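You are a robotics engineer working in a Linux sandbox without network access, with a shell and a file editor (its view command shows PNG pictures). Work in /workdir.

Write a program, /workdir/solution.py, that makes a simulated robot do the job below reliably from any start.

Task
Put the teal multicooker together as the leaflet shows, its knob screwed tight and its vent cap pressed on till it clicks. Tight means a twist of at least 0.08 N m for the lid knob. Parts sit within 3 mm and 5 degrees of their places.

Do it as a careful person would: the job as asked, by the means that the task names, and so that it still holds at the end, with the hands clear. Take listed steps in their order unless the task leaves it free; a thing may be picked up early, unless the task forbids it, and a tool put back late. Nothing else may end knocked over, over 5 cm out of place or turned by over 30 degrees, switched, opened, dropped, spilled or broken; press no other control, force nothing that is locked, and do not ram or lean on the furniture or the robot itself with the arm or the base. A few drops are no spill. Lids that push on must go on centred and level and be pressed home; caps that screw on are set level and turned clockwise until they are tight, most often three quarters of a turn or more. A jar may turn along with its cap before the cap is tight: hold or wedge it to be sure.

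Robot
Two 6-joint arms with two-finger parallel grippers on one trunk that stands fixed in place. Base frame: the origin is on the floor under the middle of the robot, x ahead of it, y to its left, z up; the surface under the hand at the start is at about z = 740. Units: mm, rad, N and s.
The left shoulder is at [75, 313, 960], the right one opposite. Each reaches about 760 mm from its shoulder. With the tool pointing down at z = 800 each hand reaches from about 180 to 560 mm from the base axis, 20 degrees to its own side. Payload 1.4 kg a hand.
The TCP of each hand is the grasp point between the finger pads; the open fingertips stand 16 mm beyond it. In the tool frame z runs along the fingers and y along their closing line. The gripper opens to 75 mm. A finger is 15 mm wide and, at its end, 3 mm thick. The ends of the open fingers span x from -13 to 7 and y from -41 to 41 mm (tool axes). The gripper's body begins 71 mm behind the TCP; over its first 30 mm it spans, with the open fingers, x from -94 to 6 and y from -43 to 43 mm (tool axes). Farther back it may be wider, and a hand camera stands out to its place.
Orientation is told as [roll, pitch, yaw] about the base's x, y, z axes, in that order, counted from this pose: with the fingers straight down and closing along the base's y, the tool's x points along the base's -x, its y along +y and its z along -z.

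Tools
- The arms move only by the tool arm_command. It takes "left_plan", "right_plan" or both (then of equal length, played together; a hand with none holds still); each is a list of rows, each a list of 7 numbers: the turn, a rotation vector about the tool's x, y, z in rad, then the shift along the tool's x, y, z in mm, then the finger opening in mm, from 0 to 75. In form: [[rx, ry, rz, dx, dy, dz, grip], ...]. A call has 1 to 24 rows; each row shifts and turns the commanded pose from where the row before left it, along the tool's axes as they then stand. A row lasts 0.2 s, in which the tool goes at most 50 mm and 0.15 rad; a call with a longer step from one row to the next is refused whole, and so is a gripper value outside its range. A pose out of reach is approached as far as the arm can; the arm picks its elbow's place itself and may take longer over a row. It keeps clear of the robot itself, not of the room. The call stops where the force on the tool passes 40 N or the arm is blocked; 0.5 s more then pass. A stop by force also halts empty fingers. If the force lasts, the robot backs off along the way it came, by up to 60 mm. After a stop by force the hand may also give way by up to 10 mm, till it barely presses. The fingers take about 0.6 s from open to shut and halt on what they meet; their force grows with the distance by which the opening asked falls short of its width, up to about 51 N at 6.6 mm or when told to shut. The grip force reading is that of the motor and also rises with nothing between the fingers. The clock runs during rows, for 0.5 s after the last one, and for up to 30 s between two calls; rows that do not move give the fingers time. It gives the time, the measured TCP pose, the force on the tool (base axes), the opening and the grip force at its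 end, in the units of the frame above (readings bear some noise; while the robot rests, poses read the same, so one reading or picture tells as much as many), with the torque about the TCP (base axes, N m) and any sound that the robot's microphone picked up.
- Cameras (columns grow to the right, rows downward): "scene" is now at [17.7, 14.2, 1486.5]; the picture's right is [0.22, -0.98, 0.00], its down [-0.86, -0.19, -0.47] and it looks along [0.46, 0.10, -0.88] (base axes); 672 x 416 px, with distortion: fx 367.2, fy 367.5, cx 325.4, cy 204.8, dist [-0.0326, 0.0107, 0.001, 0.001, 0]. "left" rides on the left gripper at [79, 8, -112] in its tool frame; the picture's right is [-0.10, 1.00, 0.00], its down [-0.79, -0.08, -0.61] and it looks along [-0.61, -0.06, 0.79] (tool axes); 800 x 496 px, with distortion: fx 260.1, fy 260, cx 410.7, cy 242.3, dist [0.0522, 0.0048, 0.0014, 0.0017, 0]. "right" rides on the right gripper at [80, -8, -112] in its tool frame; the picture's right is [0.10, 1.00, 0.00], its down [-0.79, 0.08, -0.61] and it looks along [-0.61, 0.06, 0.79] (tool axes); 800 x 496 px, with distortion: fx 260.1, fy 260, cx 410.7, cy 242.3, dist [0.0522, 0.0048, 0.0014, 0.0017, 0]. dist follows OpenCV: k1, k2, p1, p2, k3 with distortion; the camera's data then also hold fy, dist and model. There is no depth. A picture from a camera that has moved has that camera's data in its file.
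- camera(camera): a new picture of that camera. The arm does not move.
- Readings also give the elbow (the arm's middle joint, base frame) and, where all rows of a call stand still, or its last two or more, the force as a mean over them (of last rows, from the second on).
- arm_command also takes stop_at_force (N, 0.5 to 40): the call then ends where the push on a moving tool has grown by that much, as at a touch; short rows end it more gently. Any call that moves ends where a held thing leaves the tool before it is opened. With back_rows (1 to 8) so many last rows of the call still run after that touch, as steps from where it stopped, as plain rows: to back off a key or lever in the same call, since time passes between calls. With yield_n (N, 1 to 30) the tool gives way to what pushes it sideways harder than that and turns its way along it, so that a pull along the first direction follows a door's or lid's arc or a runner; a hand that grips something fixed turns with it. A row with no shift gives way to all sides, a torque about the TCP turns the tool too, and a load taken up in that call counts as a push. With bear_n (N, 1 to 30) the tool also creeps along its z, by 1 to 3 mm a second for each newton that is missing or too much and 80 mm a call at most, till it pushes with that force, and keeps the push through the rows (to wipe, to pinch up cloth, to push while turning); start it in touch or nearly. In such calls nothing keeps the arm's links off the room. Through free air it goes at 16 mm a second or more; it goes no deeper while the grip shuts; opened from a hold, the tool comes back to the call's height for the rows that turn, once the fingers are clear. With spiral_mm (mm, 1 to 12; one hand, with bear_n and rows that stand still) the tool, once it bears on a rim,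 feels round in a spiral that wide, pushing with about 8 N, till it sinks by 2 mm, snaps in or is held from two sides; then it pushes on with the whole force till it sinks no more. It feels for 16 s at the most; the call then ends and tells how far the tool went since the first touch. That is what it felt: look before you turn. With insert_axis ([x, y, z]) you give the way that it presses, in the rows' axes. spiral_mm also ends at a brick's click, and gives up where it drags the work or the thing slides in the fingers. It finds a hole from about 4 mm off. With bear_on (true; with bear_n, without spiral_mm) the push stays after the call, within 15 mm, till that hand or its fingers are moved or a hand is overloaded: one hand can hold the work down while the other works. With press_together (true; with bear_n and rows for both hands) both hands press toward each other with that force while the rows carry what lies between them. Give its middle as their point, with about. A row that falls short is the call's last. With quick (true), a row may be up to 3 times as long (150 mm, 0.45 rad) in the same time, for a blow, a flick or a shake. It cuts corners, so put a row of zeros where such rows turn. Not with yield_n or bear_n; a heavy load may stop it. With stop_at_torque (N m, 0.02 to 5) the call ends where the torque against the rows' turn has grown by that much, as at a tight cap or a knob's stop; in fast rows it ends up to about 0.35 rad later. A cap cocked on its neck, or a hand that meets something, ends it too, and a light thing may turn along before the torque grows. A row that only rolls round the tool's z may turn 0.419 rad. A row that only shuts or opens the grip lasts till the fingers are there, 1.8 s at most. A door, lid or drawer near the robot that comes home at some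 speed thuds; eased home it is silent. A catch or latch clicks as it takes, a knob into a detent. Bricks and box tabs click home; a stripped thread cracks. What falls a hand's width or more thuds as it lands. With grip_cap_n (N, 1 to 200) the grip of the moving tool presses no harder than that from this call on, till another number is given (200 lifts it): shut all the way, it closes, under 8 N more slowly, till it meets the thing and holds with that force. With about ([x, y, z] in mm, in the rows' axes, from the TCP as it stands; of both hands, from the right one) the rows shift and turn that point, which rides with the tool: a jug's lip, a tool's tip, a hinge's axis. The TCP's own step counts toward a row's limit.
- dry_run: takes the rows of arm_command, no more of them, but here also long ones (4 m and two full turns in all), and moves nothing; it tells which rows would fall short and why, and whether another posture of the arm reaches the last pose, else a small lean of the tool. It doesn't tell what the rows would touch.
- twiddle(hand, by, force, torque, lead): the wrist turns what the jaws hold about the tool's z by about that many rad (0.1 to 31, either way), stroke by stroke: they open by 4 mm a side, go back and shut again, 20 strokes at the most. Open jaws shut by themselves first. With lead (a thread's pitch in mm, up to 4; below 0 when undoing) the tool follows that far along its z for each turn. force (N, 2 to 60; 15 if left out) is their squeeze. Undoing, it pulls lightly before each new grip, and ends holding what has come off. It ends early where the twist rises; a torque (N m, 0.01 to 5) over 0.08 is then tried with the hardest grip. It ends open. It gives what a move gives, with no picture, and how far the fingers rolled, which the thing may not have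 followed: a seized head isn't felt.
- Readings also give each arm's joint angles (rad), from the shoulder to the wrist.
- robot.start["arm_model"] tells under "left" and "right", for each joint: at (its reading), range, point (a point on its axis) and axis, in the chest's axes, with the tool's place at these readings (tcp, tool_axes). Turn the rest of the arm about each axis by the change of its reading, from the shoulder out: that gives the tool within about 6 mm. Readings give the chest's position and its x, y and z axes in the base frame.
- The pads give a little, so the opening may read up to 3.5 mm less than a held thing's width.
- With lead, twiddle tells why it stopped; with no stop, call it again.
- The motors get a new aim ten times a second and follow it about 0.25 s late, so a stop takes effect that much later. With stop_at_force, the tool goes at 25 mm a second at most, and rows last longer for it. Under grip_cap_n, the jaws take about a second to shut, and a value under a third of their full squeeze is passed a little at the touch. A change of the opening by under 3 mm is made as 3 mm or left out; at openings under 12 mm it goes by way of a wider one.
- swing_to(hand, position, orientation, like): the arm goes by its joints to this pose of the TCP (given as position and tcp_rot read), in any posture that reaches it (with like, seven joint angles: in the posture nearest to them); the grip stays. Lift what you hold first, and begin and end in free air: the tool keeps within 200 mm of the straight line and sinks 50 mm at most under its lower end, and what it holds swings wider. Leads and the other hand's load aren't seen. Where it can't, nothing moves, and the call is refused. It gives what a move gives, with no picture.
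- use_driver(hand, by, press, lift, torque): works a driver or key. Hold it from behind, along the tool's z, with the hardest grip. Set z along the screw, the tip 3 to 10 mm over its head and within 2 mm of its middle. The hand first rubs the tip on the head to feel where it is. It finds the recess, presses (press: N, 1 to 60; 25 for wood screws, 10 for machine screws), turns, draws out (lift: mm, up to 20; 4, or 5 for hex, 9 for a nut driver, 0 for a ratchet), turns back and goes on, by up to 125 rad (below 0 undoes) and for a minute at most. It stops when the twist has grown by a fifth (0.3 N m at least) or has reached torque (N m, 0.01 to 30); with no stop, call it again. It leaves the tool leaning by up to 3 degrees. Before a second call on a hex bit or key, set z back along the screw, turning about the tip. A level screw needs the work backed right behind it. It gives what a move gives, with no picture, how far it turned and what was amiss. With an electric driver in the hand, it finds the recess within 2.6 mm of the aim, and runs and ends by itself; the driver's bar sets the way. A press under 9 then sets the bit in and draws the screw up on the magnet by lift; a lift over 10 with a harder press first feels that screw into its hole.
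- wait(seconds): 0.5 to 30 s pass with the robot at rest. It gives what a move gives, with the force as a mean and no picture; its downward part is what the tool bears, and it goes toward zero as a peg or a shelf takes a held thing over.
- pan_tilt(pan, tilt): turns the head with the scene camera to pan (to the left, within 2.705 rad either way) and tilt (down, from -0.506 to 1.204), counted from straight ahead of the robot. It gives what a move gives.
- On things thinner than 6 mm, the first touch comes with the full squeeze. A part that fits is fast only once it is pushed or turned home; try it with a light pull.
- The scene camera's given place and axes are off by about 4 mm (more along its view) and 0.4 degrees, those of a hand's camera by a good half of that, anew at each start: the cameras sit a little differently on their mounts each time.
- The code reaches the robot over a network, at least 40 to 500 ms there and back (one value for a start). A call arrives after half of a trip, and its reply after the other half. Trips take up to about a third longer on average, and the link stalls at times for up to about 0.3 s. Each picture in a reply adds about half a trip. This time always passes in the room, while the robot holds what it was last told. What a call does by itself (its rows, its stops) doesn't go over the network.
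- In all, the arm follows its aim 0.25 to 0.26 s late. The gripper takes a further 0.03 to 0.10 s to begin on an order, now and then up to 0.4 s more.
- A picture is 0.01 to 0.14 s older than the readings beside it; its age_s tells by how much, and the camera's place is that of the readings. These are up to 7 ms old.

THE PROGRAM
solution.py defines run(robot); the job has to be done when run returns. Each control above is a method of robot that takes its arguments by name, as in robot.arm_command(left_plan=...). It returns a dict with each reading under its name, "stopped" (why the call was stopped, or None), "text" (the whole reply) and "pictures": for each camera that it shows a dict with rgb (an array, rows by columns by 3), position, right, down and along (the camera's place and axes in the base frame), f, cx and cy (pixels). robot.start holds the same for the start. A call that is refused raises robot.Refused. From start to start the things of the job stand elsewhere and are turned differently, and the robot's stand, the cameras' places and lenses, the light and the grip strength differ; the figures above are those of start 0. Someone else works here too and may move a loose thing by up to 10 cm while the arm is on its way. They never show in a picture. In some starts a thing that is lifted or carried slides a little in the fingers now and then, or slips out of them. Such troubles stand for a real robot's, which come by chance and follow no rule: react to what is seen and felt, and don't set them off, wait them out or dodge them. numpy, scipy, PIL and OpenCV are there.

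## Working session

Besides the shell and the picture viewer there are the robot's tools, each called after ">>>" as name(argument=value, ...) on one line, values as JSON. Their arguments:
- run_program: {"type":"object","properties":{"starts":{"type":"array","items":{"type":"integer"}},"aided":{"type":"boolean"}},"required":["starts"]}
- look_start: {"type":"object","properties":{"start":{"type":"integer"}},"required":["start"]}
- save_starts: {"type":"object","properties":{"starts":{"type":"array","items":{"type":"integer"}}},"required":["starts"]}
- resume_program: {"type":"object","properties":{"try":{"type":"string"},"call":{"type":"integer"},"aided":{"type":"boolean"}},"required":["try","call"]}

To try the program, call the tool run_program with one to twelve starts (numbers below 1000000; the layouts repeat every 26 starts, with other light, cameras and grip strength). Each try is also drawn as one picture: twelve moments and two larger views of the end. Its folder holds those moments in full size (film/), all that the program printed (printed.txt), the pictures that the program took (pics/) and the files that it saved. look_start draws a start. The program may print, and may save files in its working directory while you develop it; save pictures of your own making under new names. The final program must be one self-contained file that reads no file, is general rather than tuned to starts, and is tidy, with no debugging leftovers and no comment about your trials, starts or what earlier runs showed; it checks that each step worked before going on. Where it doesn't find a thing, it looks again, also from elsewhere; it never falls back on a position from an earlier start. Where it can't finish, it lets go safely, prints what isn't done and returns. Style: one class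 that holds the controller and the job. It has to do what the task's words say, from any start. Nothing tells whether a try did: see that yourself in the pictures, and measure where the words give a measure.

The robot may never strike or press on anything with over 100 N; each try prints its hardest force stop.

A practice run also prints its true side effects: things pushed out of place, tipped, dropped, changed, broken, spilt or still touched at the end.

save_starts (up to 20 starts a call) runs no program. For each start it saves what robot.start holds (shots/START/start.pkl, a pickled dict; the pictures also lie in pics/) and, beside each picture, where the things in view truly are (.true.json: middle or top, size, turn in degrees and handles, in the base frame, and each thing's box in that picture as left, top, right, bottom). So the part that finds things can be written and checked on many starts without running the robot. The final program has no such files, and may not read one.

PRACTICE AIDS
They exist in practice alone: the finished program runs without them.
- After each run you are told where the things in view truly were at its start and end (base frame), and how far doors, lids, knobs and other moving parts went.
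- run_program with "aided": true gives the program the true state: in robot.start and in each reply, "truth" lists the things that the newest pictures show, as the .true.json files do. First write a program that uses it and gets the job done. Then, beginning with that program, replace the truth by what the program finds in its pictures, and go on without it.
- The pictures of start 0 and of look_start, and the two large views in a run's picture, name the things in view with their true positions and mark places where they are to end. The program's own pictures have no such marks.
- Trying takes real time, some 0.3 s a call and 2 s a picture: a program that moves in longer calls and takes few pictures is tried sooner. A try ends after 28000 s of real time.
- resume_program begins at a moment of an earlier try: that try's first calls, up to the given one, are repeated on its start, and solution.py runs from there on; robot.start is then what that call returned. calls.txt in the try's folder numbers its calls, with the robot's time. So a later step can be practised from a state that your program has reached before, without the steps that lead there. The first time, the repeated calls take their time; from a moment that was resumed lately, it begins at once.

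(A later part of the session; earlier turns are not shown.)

View /workdir/m1.png

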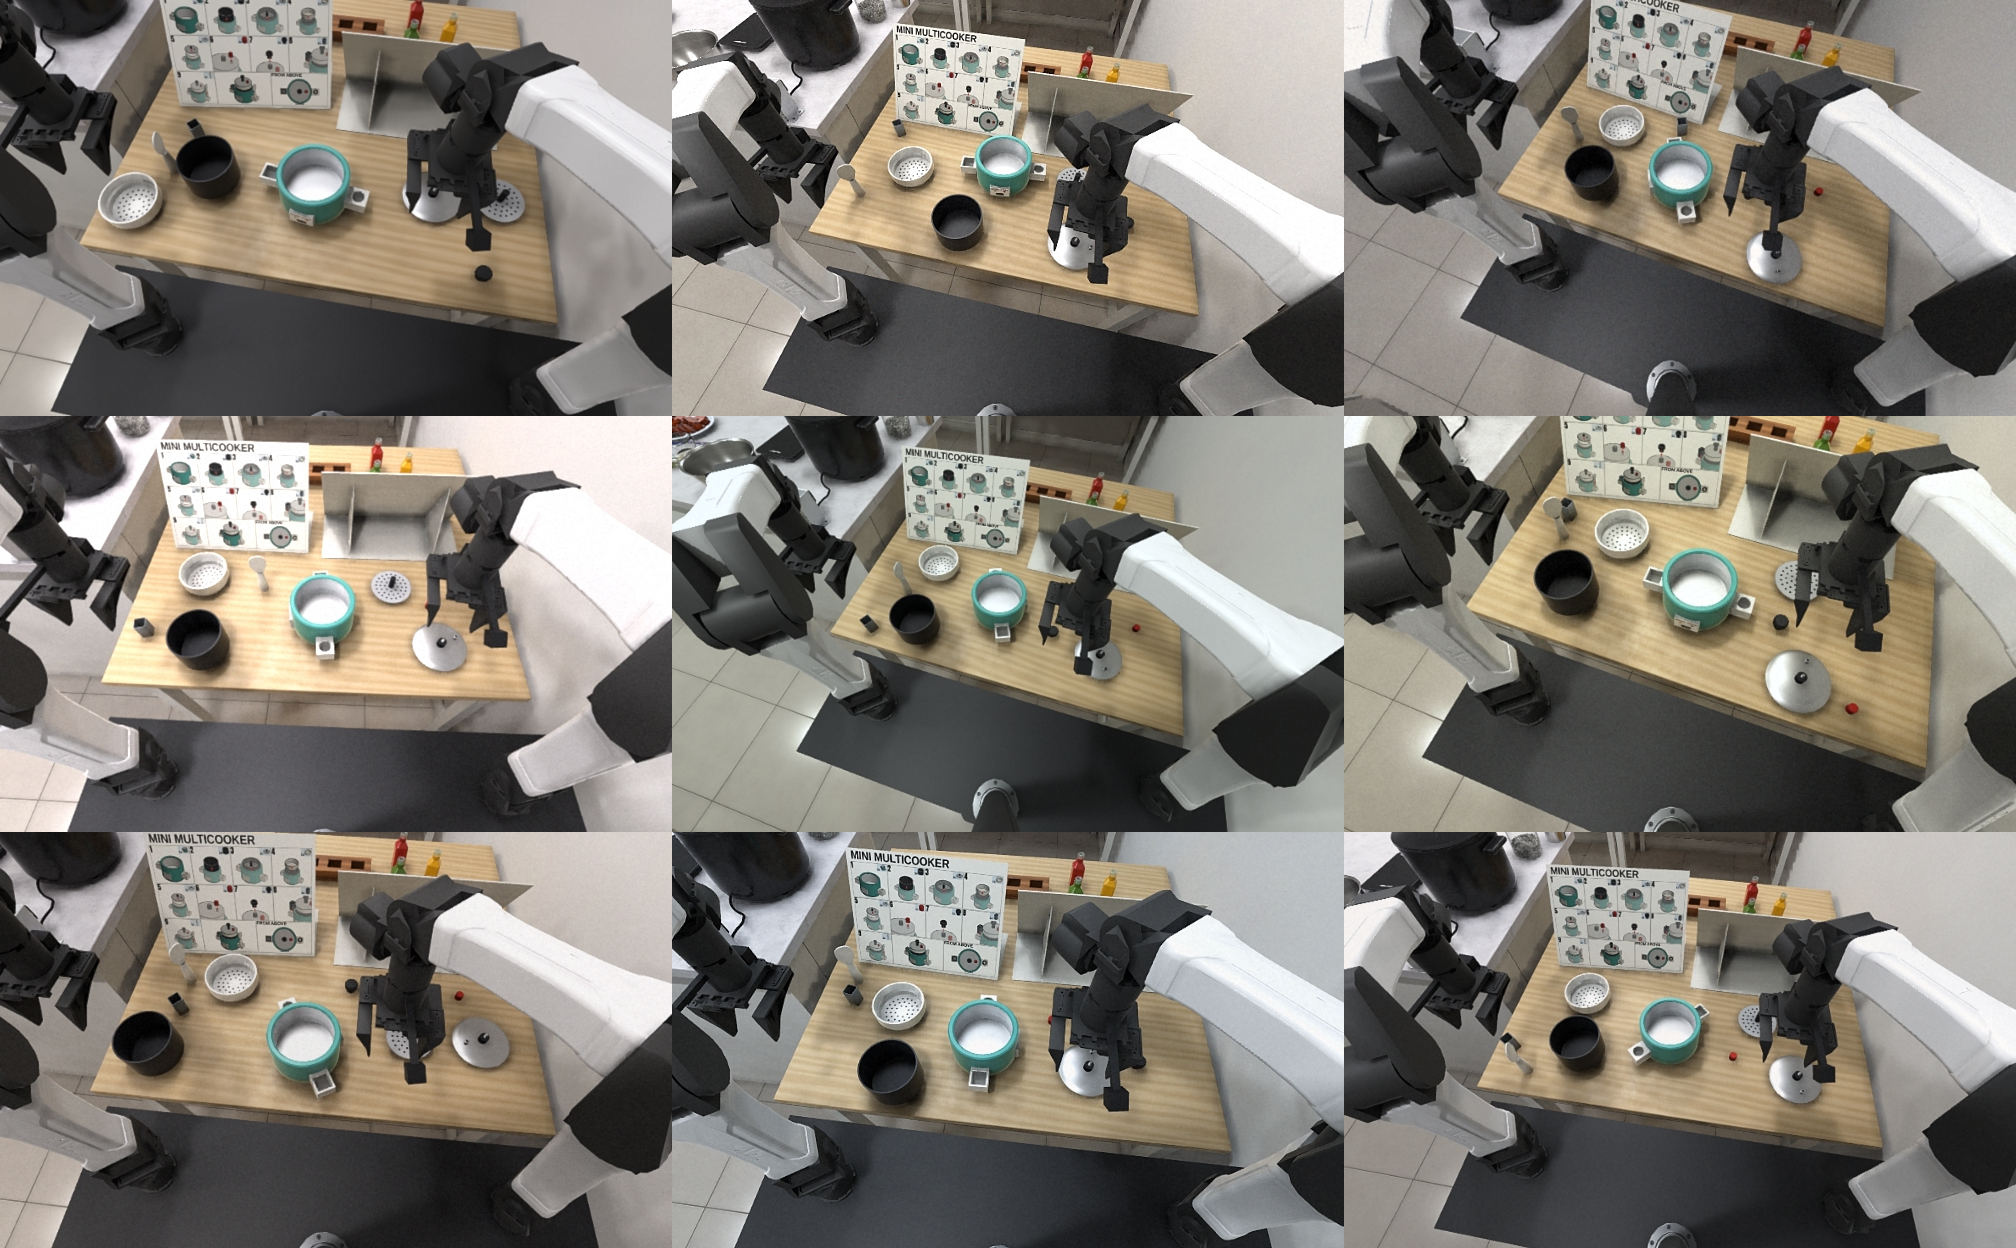

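```bash
mkdir -p /workdir/dev; cd /workdir; cat > dev/lib.py <<'E'
import numpy as np, cv2, json, pickle
from scipy.spatial.transform import Rotation as Rot
R0=np.diag([-1.,1,-1])
def rpy(r): return Rot.from_euler('xyz',r).as_matrix()@R0
def torpy(R): return Rot.from_matrix(R@R0).as_euler('xyz')
def rv(v): return Rot.from_rotvec(v).as_matrix()
def vr(R): return Rot.from_matrix(R).as_rotvec()
def camR(c): return np.array([c['right'],c['down'],c['along']],float).T
def K(c): return np.array([[c['f'],0,c['cx']],[0,c['fy'],c['cy']],[0,0,1.]])
def ray(c,uv):
    p=cv2.undistortPoints(np.array(uv,float).reshape(-1,1,2),K(c),np.array(c['dist'],float)).reshape(-1,2)
    return np.c_[p,np.ones(len(p))]@camR(c).T
def onz(c,uv,z):
    d=ray(c,uv); o=np.array(c['position'],float)
    return o+d*((z-o[2])/d[:,2:3])
def proj(c,P):
    q=(np.array(P,float).reshape(-1,3)-np.array(c['position']))@camR(c)
    x,y=q[:,0]/q[:,2],q[:,1]/q[:,2]; k1,k2,p1,p2,k3=c['dist']; r=x*x+y*y; s=1+k1*r+k2*r*r+k3*r**3
    return np.c_[c['f']*(x*s+2*p1*x*y+p2*(r+2*x*x))+c['cx'],c['fy']*(y*s+p1*(r+2*y*y)+2*p2*x*y)+c['cy']]
def loadpic(path):
    c=json.load(open(path+'.json')); c['rgb']=cv2.imread(path+'.png')[:,:,::-1].copy(); return c
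class Kin:
    def __init__(s,m,chest):
        s.i=[0,1,3,4,5,6]
        s.at=np.array(m['at'])[s.i]; s.rng=np.array(m['range'])[s.i]; s.pt=np.array(m['point'])[s.i]+chest; s.ax=np.array(m['axis'])[s.i]
        s.ax/=np.linalg.norm(s.ax,axis=1)[:,None]
        s.tcp=np.array(m['tcp'])+chest; s.R=np.array(m['tool_axes']).T
    def fk(s,q,jac=False):
        R=np.eye(3); t=np.zeros(3); A=[];P=[]
        for k in range(6):
            A.append(R@s.ax[k]);P.append(R@s.pt[k]+t)
            r=rv(s.ax[k]*(q[k]-s.at[k])); t=t+R@(s.pt[k]-r@s.pt[k]); R=R@r
        p=R@s.tcp+t; Rt=R@s.R
        if jac:
            A=np.array(A);P=np.array(P)
            return p,Rt,np.r_[np.cross(A,p-P).T,A.T],P
        return p,Rt
    def ik(s,p,R,q=None):
        q=s.at.copy() if q is None else np.array(q,float)
        for it in range(60):
            pp,RR,J,_=s.fk(q,True)
            e=np.r_[p-pp,200*vr(R@RR.T)]; J=J*np.r_[1,1,1,200,200,200][:,None]
            if np.abs(e).max()<.05: break
            d=np.linalg.solve(J.T@J+25*np.eye(6),J.T@e); d*=min(1,.4/np.abs(d).max()); q=q+d
        return q,np.abs(e).max(),np.minimum(q-s.rng[:,0],s.rng[:,1]-q)
E
cat > dev/t1.py <<'E'
from lib import *
for s in [0,2,3,5]:
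    st=pickle.load(open(f'../shots/{s}/start.pkl','rb'))
    c=st['pictures']['scene']
    pts={0:[(190,86),(338,105)],2:[(1573-1344,106),(1696-1344,122)],3:[(198,592-416),(310,595-416)],5:[(1526-1344,561-416),(1668-1344,565-416)]}[s]
    print(onz(c,pts,742))
st=pickle.load(open(f'../shots/0/start.pkl','rb'))
k=Kin(st['arm_model']['left'],np.array([0,0,960.]))
print(k.pt, k.ax)
np.set_printoptions(precision=2,suppress=True,linewidth=200)
for z in [760,800,850,900,950,1000,1050]:
    o=[]
    for r in range(150,800,50):
        q,e,m=k.ik(np.array([60+r,300,z]),R0)
        o.append('%d:%s'%(r,'%.2f'%m.min() if e<.5 else ' -- '))
    print(z,' '.join(o))
E
cd dev; python3 t1.py
```

```text
[[697.04554464 557.18843664 742.        ]
 [715.77659574 135.17355674 742.        ]]
[[709.43105087 538.53763621 742.        ]
 [741.03254831 112.84564709 742.        ]]
[[768.04595587 501.0107638  742.        ]
 [761.30561887  76.68210006 742.        ]]
[[653.9477466  463.4234476  742.        ]
 [641.95597013  13.85969545 742.        ]]
[[  60.   300.   919.1]
 [  75.4  312.8  960. ]
 [  88.8  324.  1223.4]
 [ 282.5  485.5 1229.1]
 [ 313.4  511.2 1155.5]
 [ 283.   486.6 1119.8]] [[ 0.          0.         -1.        ]
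 [-0.64037126  0.76806553  0.        ]
 [-0.64037126  0.76806553  0.        ]
 [-0.64037126  0.76806553  0.        ]
 [ 0.7680353   0.64032943  0.01000046]
 [ 0.00220007 -0.01830055  0.99983011]]
760 150:0.38 200:0.58 250:0.80 300:1.00 350:0.87 400:0.73 450:0.53 500: --  550: --  600: --  650: --  700: --  750: -- 
800 150:0.43 200:0.63 250:0.84 300:0.86 350:0.75 400:0.61 450:0.42 500: --  550: --  600: --  650: --  700: --  750: -- 
850 150:0.54 200:0.72 250:0.74 300:0.68 350:0.59 400:0.46 450:0.25 500: --  550: --  600: --  650: --  700: --  750: -- 
900 150:0.51 200:0.54 250:0.53 300:0.49 350:0.41 400:0.28 450:0.03 500: --  550: --  600: --  650: --  700: --  750: -- 
950 150:0.29 200:0.33 250:0.33 300:0.30 350:0.22 400:0.08 450: --  500: --  550: --  600: --  650: --  700: --  750: -- 
1000 150:0.10 200:0.13 250:0.14 300:0.10 350:0.01 400:-0.20 450: --  500: --  550: --  600: --  650: --  700: --  750: -- 
1050 150:-0.10 200:-0.06 250:-0.07 300:-0.12 350:-0.25 400: --  450: --  500: --  550: --  600: --  650: --  700: --  750: -- 
```

```bash
cd /workdir; cat > dev/base.py <<'E'
class Dev:
    def __init__(s,robot):
        s.r=robot; s.last=robot.start
        s.cmd={h:(np.array(s.last[h+'_position']),rpy(s.last[h+'_tcp_rot'])) for h in ('left','right')}
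        s.grip={'left':75,'right':75}
    def pose(s,h): return np.array(s.last[h+'_position']),rpy(s.last[h+'_tcp_rot'])
    def rows(s,h,p,R,step=40,turn=.12,grip=None):
        p0,Ra=s.cmd[h]; w=vr(Ra.T@R); n=int(max(1,np.ceil(np.linalg.norm(p-p0)/step),np.ceil(np.linalg.norm(w)/turn)))
        out=[]
        g=s.grip[h] if grip is None else grip
        for i in range(n):
            Ri=Ra@rv(w*i/n); out.append([*map(float,w/n),*map(float,Ri.T@(p-p0)/n),g])
        return out
    def go(s,h,p,R=None,grip=None,step=40,turn=.12,**kw):
        p=np.array(p,float); R=s.cmd[h][1] if R is None else R
        rows=s.rows(h,p,R,step,turn,grip)
        for i in range(0,len(rows),24):
            s.last=s.r.arm_command(**{h+'_plan':rows[i:i+24]},**kw)
        s.cmd[h]=(p,R)
        if grip is not None: s.grip[h]=grip
        pp,RR=s.pose(h)
        print(h,'cmd',p.round(1),'err',(pp-p).round(1),np.degrees(vr(RR@R.T)).round(1),'F',s.last[h+'_wrist_force'],s.last['stopped'],list(s.last['pictures']))
        return s.last
E
cat > dev/p1.py <<'E'
def run(robot):
    d=Dev(robot)
    R=rpy([0,-1.05,0])
    d.go('left',[450,400,1050],R)
    print(d.last['text'])
    robot.camera(camera='left')
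    for z,x in [(1080,690),(980,670),(880,650)]:
        for y in ([480,350,220] if z!=980 else [220,350,480]):
            d.go('left',[x,y,z],R)
            robot.camera(camera='left')
    print(robot.camera(camera='scene')['text'])
E
cat dev/lib.py dev/base.py dev/p1.py > solution.py
```

```text
(no output)
```

>>> run_program(starts=[0], aided=true)

```text
start 0: the program ran to its end; ended at 16 s after 21 calls; force stops 0; side effects: none; picture: runs/004_start0/film.png
truly, at the start (base frame, mm): mini multicooker middle [416.0, 121.0, 792.0], turned -3.0 degrees; inner pot middle [370.0, 354.0, 782.0], turned -100.0 degrees; steam rack middle [579.0, -87.0, 765.0], turned -85.0 degrees; steamer basket middle [560.0, 358.0, 763.0], turned -98.0 degrees; steel lid middle [369.0, -225.0, 763.0], turned 4.0 degrees; drip cup middle [535.0, 501.0, 766.0], turned -135.0 degrees; rice paddle middle [420.0, 481.0, 807.0], turned -163.0 degrees; vent cap middle [545.0, -249.0, 749.0], turned 138.0 degrees; lid knob middle [391.0, -70.0, 755.0], turned 120.0 degrees; rice cooker plug middle [574.0, 770.0, 963.0], turned 90.0 degrees
truly, at the end (base frame, mm): mini multicooker middle [416.0, 121.0, 792.0], turned -3.0 degrees; inner pot middle [370.0, 354.0, 782.0], turned -100.0 degrees; steam rack middle [579.0, -87.0, 765.0], turned -85.0 degrees; steamer basket middle [560.0, 358.0, 763.0], turned -98.0 degrees; steel lid middle [369.0, -225.0, 763.0], turned 4.0 degrees; drip cup middle [535.0, 501.0, 766.0], turned -135.0 degrees; rice paddle middle [420.0, 481.0, 807.0], turned -163.0 degrees; lid knob middle [391.0, -70.0, 755.0], turned 120.0 degrees; leaflet middle [785.0, 348.0, 873.0], turned -88.0 degrees; leaflet middle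 [786.0, -120.0, 873.0], turned 90.0 degrees
left cmd [ 450.  400. 1050.] err [ 0.2  0.5 -1.5] [0.  0.3 0. ] F [2.7, 3.0, 2.3] None []
time: 2.5
left_position: [450.2, 400.5, 1048.5]
left_tcp_rot: [0.0, -1.044, 0.0]
left_wrist_force: [2.7, 3.0, 2.3]
left_torque: [-0.04, 0.09, -0.01]
left_finger_gap: 75.0
left_grasp_force: 0.0
left_joint angles: [-0.358, -0.185, 0.0, 2.037, 0.274, 1.265, -0.185]
left_elbow: [33.1, 290.0, 1220.1]
right_position: [263.1, -76.4, 1020.9]
right_tcp_rot: [-0.004, -0.001, 0.002]
right_wrist_force: [0.4, 0.1, -0.3]
right_torque: [0.0, 0.01, 0.02]
right_finger_gap: 75.0
right_grasp_force: 0.0
right_joint angles: [0.738, 0.25, 0.0, 1.381, 1.511, 1.574, 0.737]
right_elbow: [123.2, -242.8, 1215.8]
left joints allow a turn about the tool's z of: [1.92, -2.269]
chest position: [0.0, 0.0, 960.3]
chest axes: [[1.0, 0.0, 0.0], [0.0, 1.0, 0.0], [0.0, 0.0, 1.0]]
head pan, tilt: [0.22, 1.077]
left cmd [ 690.  480. 1080.] err [-18.7  -4.8 -15.4] [-0.3  1.4 -0.1] F [2.5, 1.6, 0.0] None []
left cmd [ 690.  350. 1080.] err [-17.1  -6.4   2.4] [ 0.1 -0.9 -0.3] F [-10.2, 0.0, -3.7] None []
left cmd [ 690.  220. 1080.] err [-18.8  -5.6  -0.9] [-0.  -0.2 -0.3] F [-3.9, 0.4, -4.8] None []
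left cmd [670. 220. 980.] err [-18.7  -4.3 -12.9] [ 0.3  1.  -0.1] F [1.1, 0.1, 0.5] None []
left cmd [670. 350. 980.] err [-16.6  -6.   -3.9] [-0.1  0.2  0.3] F [-3.8, -1.0, -1.0] None []
left cmd [670. 480. 980.] err [-17.3  -8.3  -3.5] [ 0.1 -0.2  0.4] F [-6.3, -2.5, -1.5] None []
left cmd [650. 480. 880.] err [-17.4  -7.7   1.7] [ 0.1 -0.2  0.3] F [-1.6, -0.8, 1.8] None []
left cmd [650. 350. 880.] err [-16.7  -7.9  -5.3] [ 0.1  0.5 -0.2] F [7.3, 1.7, -2.1] None []
left cmd [650. 220. 880.] err [-17.2  -5.8   1.6] [-0.1 -0.5 -0.2] F [-4.9, 0.6, 0.3] None []
taken
```

```bash
cd /workdir; ls runs/004_start0 runs/004_start0/pics; cat runs/004_start0/calls.txt | cut -c1-200 | head; python3 -c "
import cv2,glob,numpy as np
fs=sorted(glob.glob('runs/004_start0/pics/*left.png'))[2:]
ims=[cv2.imread(f)[::-1,::-1][150:,100:700] for f in fs]
cv2.imwrite('v.png',np.vstack([np.hstack(ims[i*3:i*3+3]) for i in range(3)]))
"
```

```text
runs/004_start0:
calls.txt
film
film.png
pics
printed.txt
solution.py

runs/004_start0/pics:
000_left.json
000_left.png
000_right.json
000_right.png
000_scene.json
000_scene.png
002_left.json
002_left.png
004_left.json
004_left.png
007_left.json
007_left.png
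009_left.json
009_left.png
011_left.json
011_left.png
013_left.json
013_left.png
016_left.json
016_left.png
018_left.json
018_left.png
020_left.json
020_left.png
022_left.json
022_left.png
023_scene.json
023_scene.png
1 2.5 s arm_command
2 2.6 s camera
3 4.6 s arm_command
4 4.7 s camera
5 6.1 s arm_command
6 6.2 s camera
7 7.6 s arm_command
8 7.7 s camera
9 8.9 s arm_command
10 9.0 s camera
```

View /workdir/v.png

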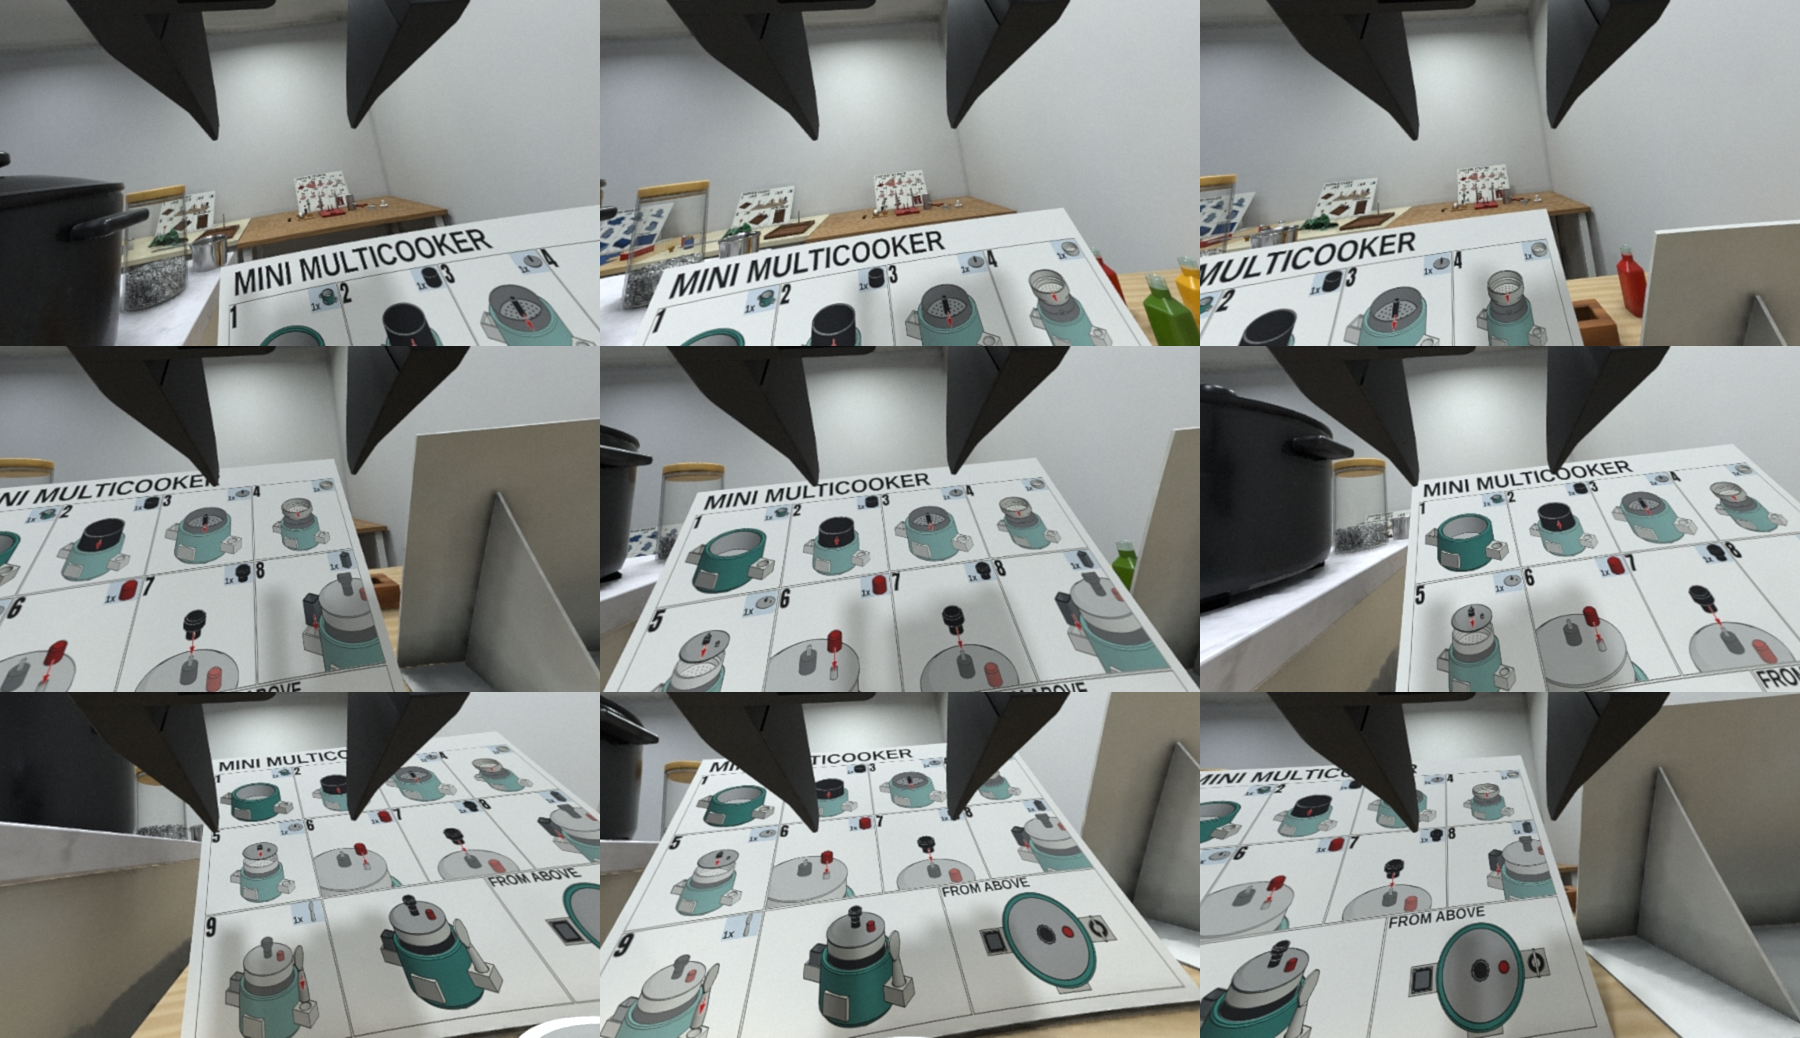

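```bash
cd /workdir; python3 -c "
import cv2,glob,numpy as np
def c(n,x0,y0,x1,y1,s):
    im=cv2.imread(f'runs/004_start0/pics/{n}_left.png')[::-1,::-1][150:,100:700][y0:y1,x0:x1]
    return cv2.resize(im,None,fx=s,fy=s,interpolation=cv2.INTER_CUBIC)
a=c('020',0,140,560,346,3.2)
b=c('013',40,130,600,346,3.2)
cv2.imwrite('v.png',np.vstack([b,a]))
"
```

```text
(no output)
```

View /workdir/v.png

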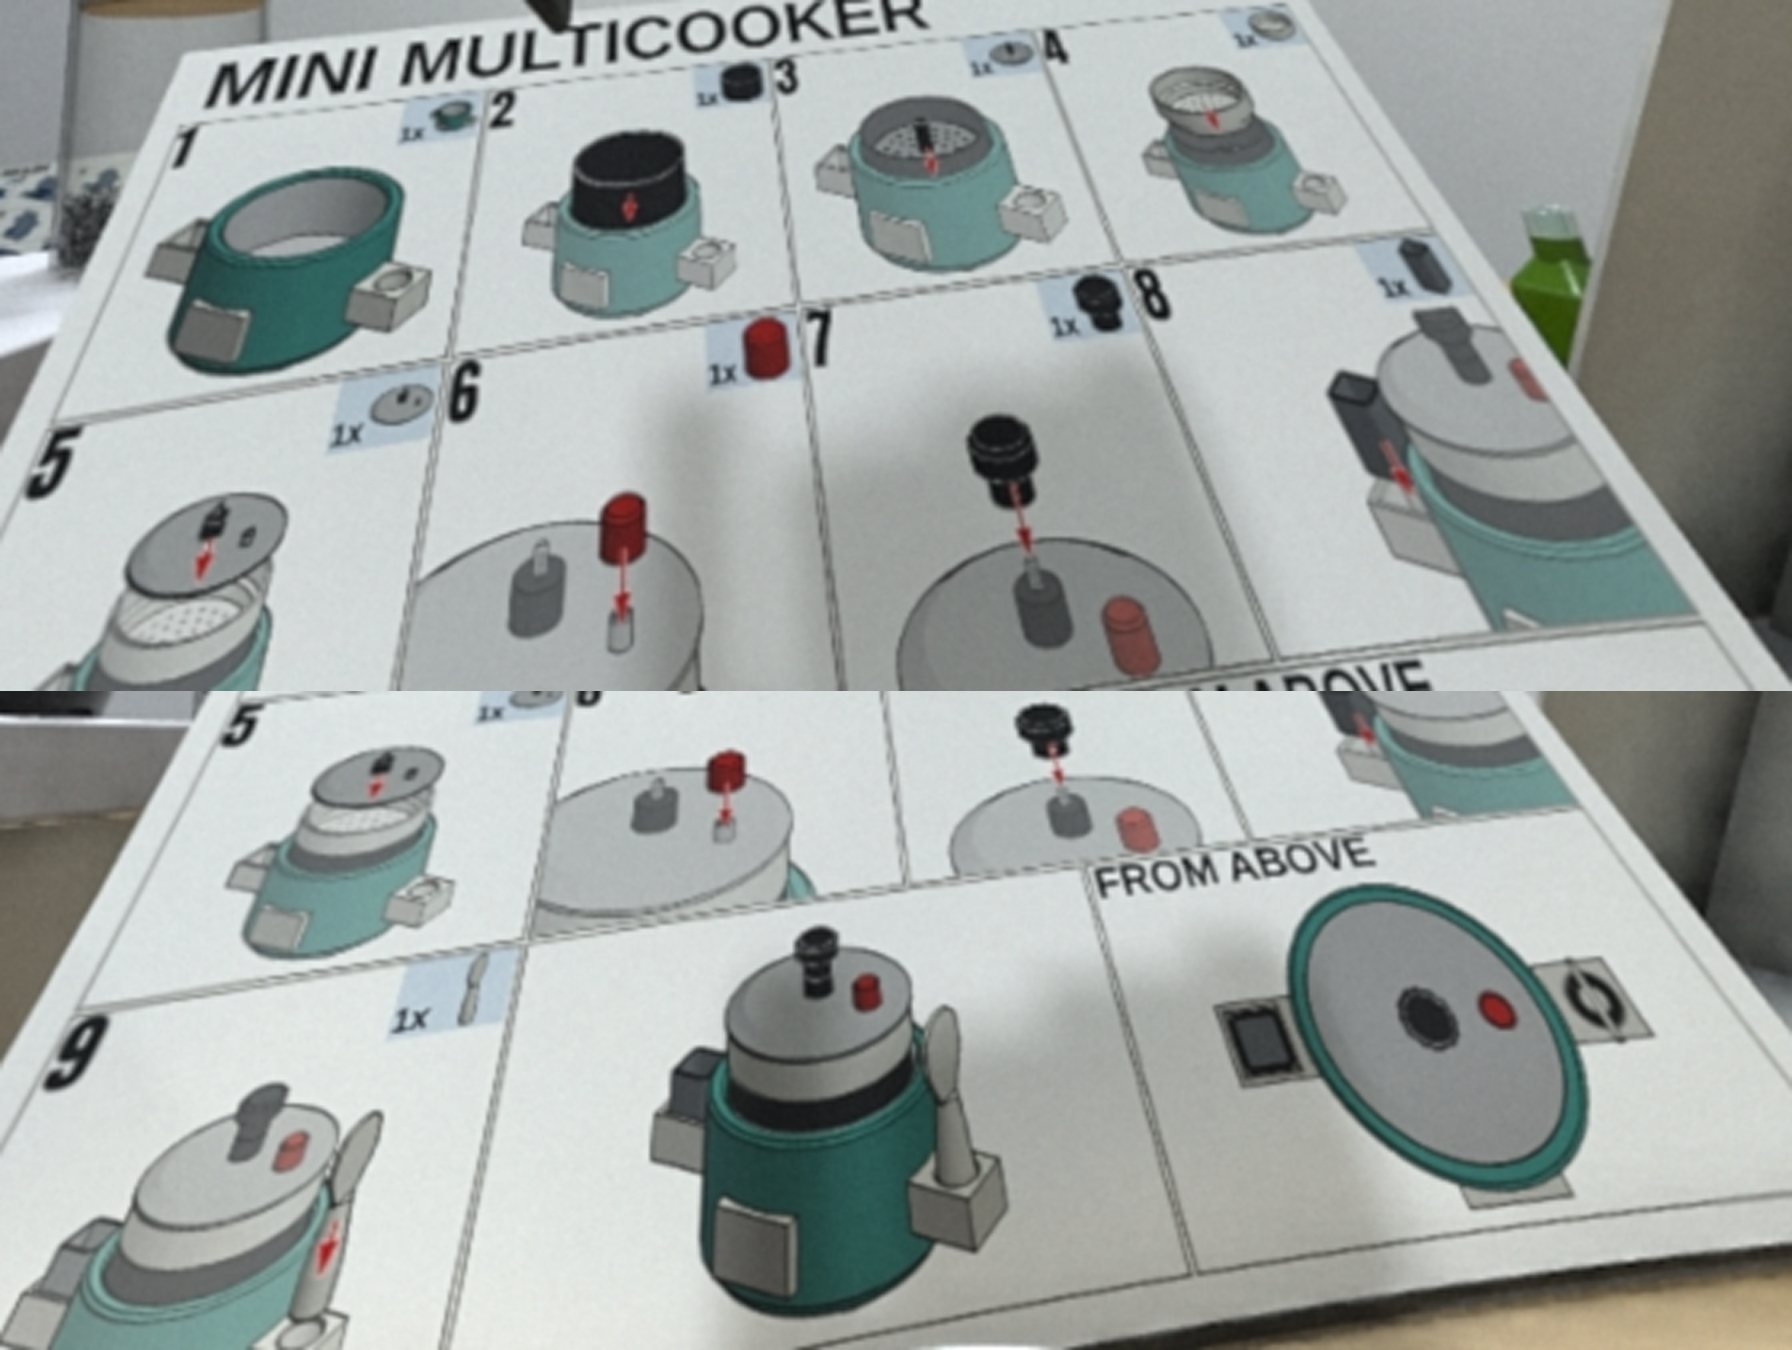

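View /workdir/runs/004_start0/film.png

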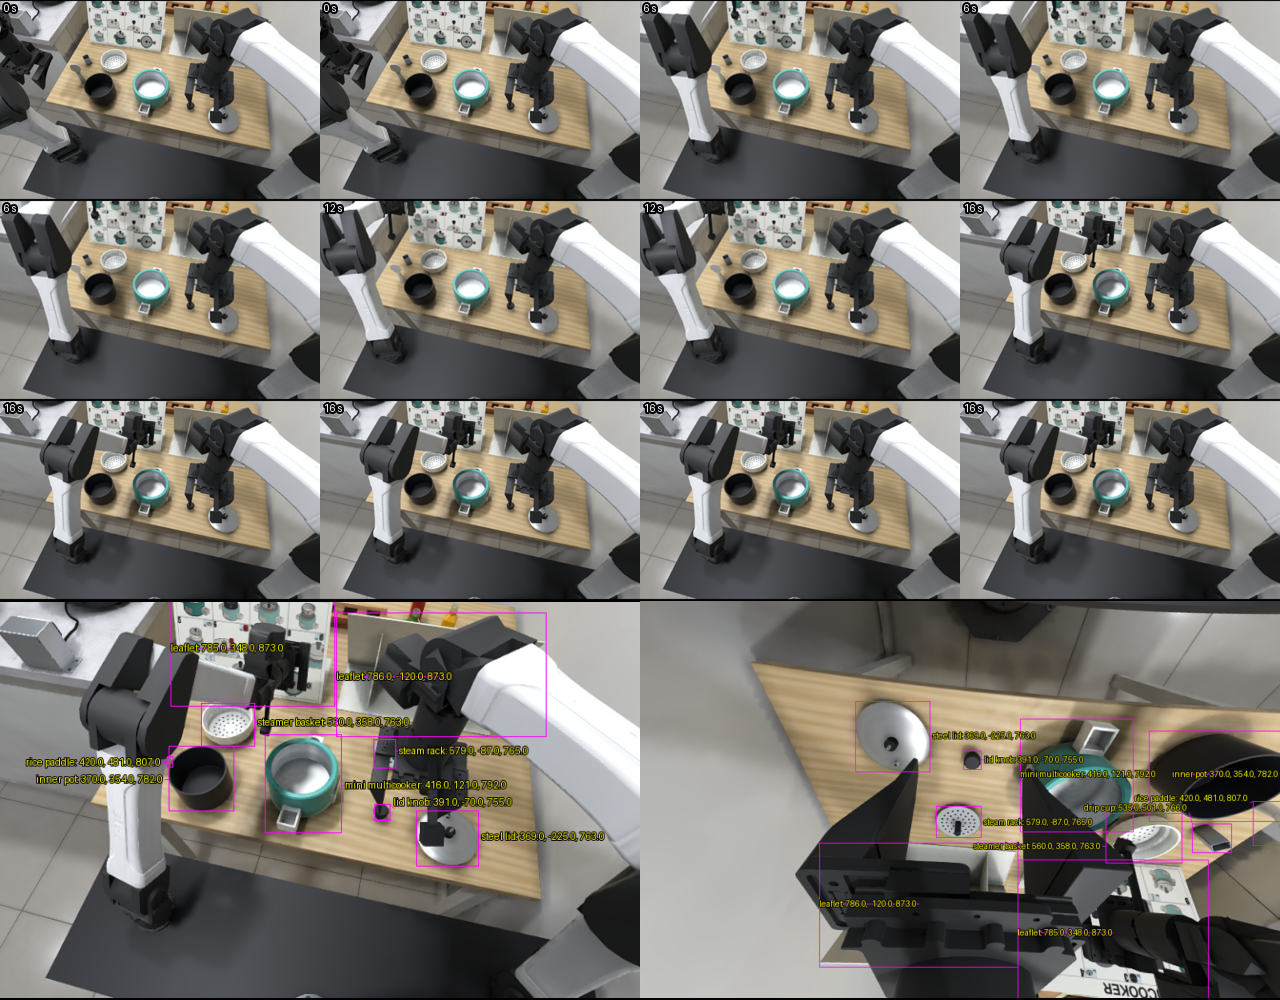

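```bash
cd /workdir; cat > dev/p2.py <<'E'
def run(robot):
    d=Dev(robot)
    def look(h,target,dist,pitch,yaw,zmin):
        R=rpy([0,0,yaw])@rv([0,pitch,0])
        R=rv([0,0,yaw])@rv([0,-pitch,0])@R0
        a=np.array([-.33,0,.94]); cam=np.array([79,0,-112.])
        p=np.array(target)-R@(cam+a*dist)
        p[2]=max(p[2],zmin)
        d.go(h,[*d.cmd[h][0][:2],max(d.cmd[h][0][2],930)])
        d.go(h,[*p[:2],max(p[2],930)],R)
        d.go(h,p,R)
        robot.camera(camera=h)
    print(robot.dry_run(left_plan=[[0,0,0,0,0,50,75],[0,0,0,-500,0,0,75]])['text'])
    look('right',[369,-225,760],170,0,0,810)
    look('right',[369,-225,760],170,.5,0,830)
    look('right',[391,-70,755],170,.6,0.3,800)
    look('right',[545,-249,750],160,.6,0,800)
    look('right',[579,-87,760],180,.6,0,820)
    look('right',[416,121,800],260,.6,1.2,890)
    d.go('right',[300,-300,950],R0)
    look('left',[416,121,820],230,0.1,-.4,890)
    look('left',[416,121,800],260,.6,-.9,890)
    look('left',[370,354,800],220,.3,0,900)
    look('left',[560,358,760],200,.5,0,850)
    look('left',[535,501,770],180,.6,0.6,900)
    look('left',[420,481,810],200,.7,0.5,910)
    d.go('left',[250,500,1000],R0)
    print(robot.camera(camera='scene')['truth'])
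E
cat dev/lib.py dev/base.py dev/p2.py > solution.py
```

```text
(no output)
```

>>> run_program(starts=[0], aided=true)

```text
start 0: the program ran to its end; ended at 54 s after 52 calls; force stops 0; side effects: none; picture: runs/005_start0/film.png
truly, at the start (base frame, mm): mini multicooker middle [416.0, 121.0, 792.0], turned -3.0 degrees; inner pot middle [370.0, 354.0, 782.0], turned -100.0 degrees; steam rack middle [579.0, -87.0, 765.0], turned -85.0 degrees; steamer basket middle [560.0, 358.0, 763.0], turned -98.0 degrees; steel lid middle [369.0, -225.0, 763.0], turned 4.0 degrees; drip cup middle [535.0, 501.0, 766.0], turned -135.0 degrees; rice paddle middle [420.0, 481.0, 807.0], turned -163.0 degrees; vent cap middle [545.0, -249.0, 749.0], turned 138.0 degrees; lid knob middle [391.0, -70.0, 755.0], turned 120.0 degrees; rice cooker plug middle [574.0, 770.0, 963.0], turned 90.0 degrees
truly, at the end (base frame, mm): mini multicooker middle [416.0, 121.0, 792.0], turned -3.0 degrees; inner pot middle [370.0, 354.0, 782.0], turned -100.0 degrees; steam rack middle [579.0, -87.0, 765.0], turned -85.0 degrees; steamer basket middle [560.0, 358.0, 763.0], turned -98.0 degrees; steel lid middle [369.0, -225.0, 763.0], turned 4.0 degrees; drip cup middle [535.0, 501.0, 766.0], turned -135.0 degrees; rice paddle middle [420.0, 481.0, 807.0], turned -163.0 degrees; vent cap middle [545.0, -249.0, 749.0], turned 138.0 degrees; lid knob middle [391.0, -70.0, 755.0], turned 120.0 degrees; rice cooker plug middle [574.0, 770.0, 963.0], turned 90.0 degrees
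rr [-0.5 -1.5 -0.1] [ 0.   0.1 -0.4] F [1.5, 1.6, 1.2] None []
left cmd [348.1 354.  900. ] err [ 1.1 -0.6  0. ] [ 0.  -0.  -0.2] F [3.8, -0.3, 2.5] None []
left cmd [348.1 354.  930. ] err [ 0.3  0.3 -3.3] [0.  0.2 0. ] F [-0.7, -0.3, -1.4] None []
left cmd [535. 358. 930.] err [-1.6  1.8 -1.5] [0.3 0.3 0.1] F [-3.8, 0.6, -0.6] None []
left cmd [535. 358. 850.] err [0.6 1.2 2.4] [ 0.2 -0.1  0.1] F [2.0, 0.9, 2.6] None []
left cmd [535. 358. 930.] err [ 0.2  1.1 -4.1] [0.2 0.3 0.1] F [-1.4, 0.8, -2.0] None []
left cmd [521.7 491.9 930. ] err [-0.1  0.2  0.2] [ 0.1  0.1 -0.3] F [-8.7, -3.8, -2.4] None []
left cmd [521.7 491.9 900. ] err [ 1.4 -0.6  2.4] [ 0.  -0.  -0.3] F [5.0, 1.6, 1.6] None []
left cmd [521.7 491.9 930. ] err [-0.6 -0.9 -4.6] [-0.3  0.7 -0.2] F [-2.3, -0.5, -2.0] None []
left cmd [385.8 462.3 930. ] err [2.4 2.4 0.5] [ 0.1 -0.2  0.2] F [4.0, 1.2, 1.2] None []
left cmd [385.8 462.3 910. ] err [0.6 0.9 1.3] [ 0.1 -0.1  0.2] F [0.2, 0.0, 0.4] None []
left cmd [ 250.  500. 1000.] err [ 1.5 -1.3 -0.7] [-0.2 -0.3 -0.2] F [-4.4, -2.8, -4.2] None []
[{'name': 'mini multicooker', 'centre': [416.0, 121.0, 792.0], 'size': [250.0, 165.0, 105.0], 'yaw': -3.0, 'tilt': 0, 'foot_top_z': [740.0, 845.0]}, {'name': 'inner pot', 'centre': [370.0, 354.0, 782.0], 'size': [131.0, 131.0, 85.0], 'yaw': -100.0, 'tilt': 0, 'foot_top_z': [740.0, 825.0]}, {'name': 'steam rack', 'centre': [579.0, -87.0, 765.0], 'size': [115.0, 115.0, 50.0], 'yaw': -85.0, 'tilt': 0, 'foot_top_z': [740.0, 790.0]}, {'name': 'steamer basket', 'centre': [560.0, 358.0, 763.0], 'size': [134.0, 134.0, 46.0], 'yaw': -98.0, 'tilt': 0, 'foot_top_z': [740.0, 786.0]}, {'name': 'steel lid', 'centre': [369.0, -225.0, 763.0], 'size': [138.0, 138.0, 46.0], 'yaw': 4.0, 'tilt': 0, 'foot_top_z': [740.0, 786.0]}, {'name':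 'drip cup', 'centre': [535.0, 501.0, 766.0], 'size': [30.0, 30.0, 52.0], 'yaw': -135.0, 'tilt': 0, 'foot_top_z': [740.0, 792.0]}, {'name': 'rice paddle', 'centre': [420.0, 481.0, 807.0], 'size': [26.0, 45.0, 135.0], 'yaw': -163.0, 'tilt': 0, 'foot_top_z': [740.0, 875.0]}, {'name': 'vent cap', 'centre': [545.0, -249.0, 749.0], 'size': [20.0, 20.0, 18.0], 'yaw': 138.0, 'tilt': 0, 'foot_top_z': [740.0, 758.0]}, {'name': 'lid knob', 'centre': [391.0, -70.0, 755.0], 'size': [34.0, 34.0, 30.0], 'yaw': 120.0, 'tilt': 0, 'foot_top_z': [740.0, 770.0]}, {'name': 'rice cooker plug', 'centre': [574.0, 770.0, 963.0], 'size': [36.0, 40.0, 43.0], 'yaw': 90.0, 'tilt': 89, 'foot_top_z': [943.0, 984.0]}]
```

```bash
cd /workdir; head -12 runs/005_start0/printed.txt | cut -c1-400; ls runs/005_start0/pics/*.png; python3 -c "
import cv2,glob,numpy as np
fs=sorted(glob.glob('runs/005_start0/pics/*.png'))[3:-1]
ims=[cv2.resize(cv2.imread(f)[::-1,::-1][190:,190:590],None,fx=1.6,fy=1.6,interpolation=cv2.INTER_CUBIC) for f in fs]
cv2.imwrite('v.png',np.vstack([np.hstack(ims[i*3:i*3+3]) for i in range(4)]))
"
```

```text
left hand would fall short: row 2 (row 2: joint 4 at its end (1 is at the shoulder); short by 287.0 mm and 0.0 rad; no clear posture reaches the last pose from here)
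right cmd [ 263.   -76.4 1020.9] err [0.1 0.  0. ] [0. 0. 0.] F [0.5, 0.1, 0.5] None []
right cmd [ 391.9 -225.   930. ] err [-2.3 -1.   1. ] [-0.3 -0.1 -0. ] F [-6.1, -0.9, -2.0] None []
right cmd [ 391.9 -225.   810. ] err [ 2.5 -0.5  3.1] [-0.2 -0.6 -0. ] F [2.1, 0.3, 1.0] None []
right cmd [ 391.9 -225.   930. ] err [-0.7 -1.  -3.4] [-0.4  0.2  0. ] F [2.7, 0.0, -0.2] None []
right cmd [ 366.2 -225.   930. ] err [ 0.9 -0.6  0.1] [ 0.2  0.2 -0.1] F [4.5, 1.8, 2.3] None []
right cmd [ 366.2 -225.   830. ] err [3.3 0.6 1.7] [ 0.4 -0.3 -0.1] F [0.1, 0.3, 2.5] None []
right cmd [ 366.2 -225.   930. ] err [ 0.4 -1.6 -5. ] [ 0.1  0.3 -0.1] F [-1.4, 0.7, -1.6] None []
right cmd [383.3 -72.4 930. ] err [-0.5 -2.5 -0.2] [0.3 0.1 0.1] F [-2.9, -3.2, -0.5] None []
right cmd [383.3 -72.4 807.4] err [3.  0.2 3.4] [ 0.3 -0.3 -0. ] F [0.8, 0.2, 2.8] None []
right cmd [383.3 -72.4 930. ] err [-1.  -0.8 -4.1] [-0.2  0.4  0.2] F [-2.2, -3.3, -3.7] None []
right cmd [ 544.9 -249.   930. ] err [-1.5 -2.6  0.6] [-0.  -0.2 -0.1] F [-9.2, 0.8, -1.7] None []
runs/005_start0/pics/000_left.png
runs/005_start0/pics/000_right.png
runs/005_start0/pics/000_scene.png
runs/005_start0/pics/005_right.png
runs/005_start0/pics/010_right.png
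runs/005_start0/pics/015_right.png
runs/005_start0/pics/020_right.png
runs/005_start0/pics/024_right.png
runs/005_start0/pics/029_right.png
runs/005_start0/pics/035_left.png
runs/005_start0/pics/040_left.png
runs/005_start0/pics/045_left.png
runs/005_start0/pics/049_left.png
runs/005_start0/pics/054_left.png
runs/005_start0/pics/059_left.png
runs/005_start0/pics/061_scene.png
```

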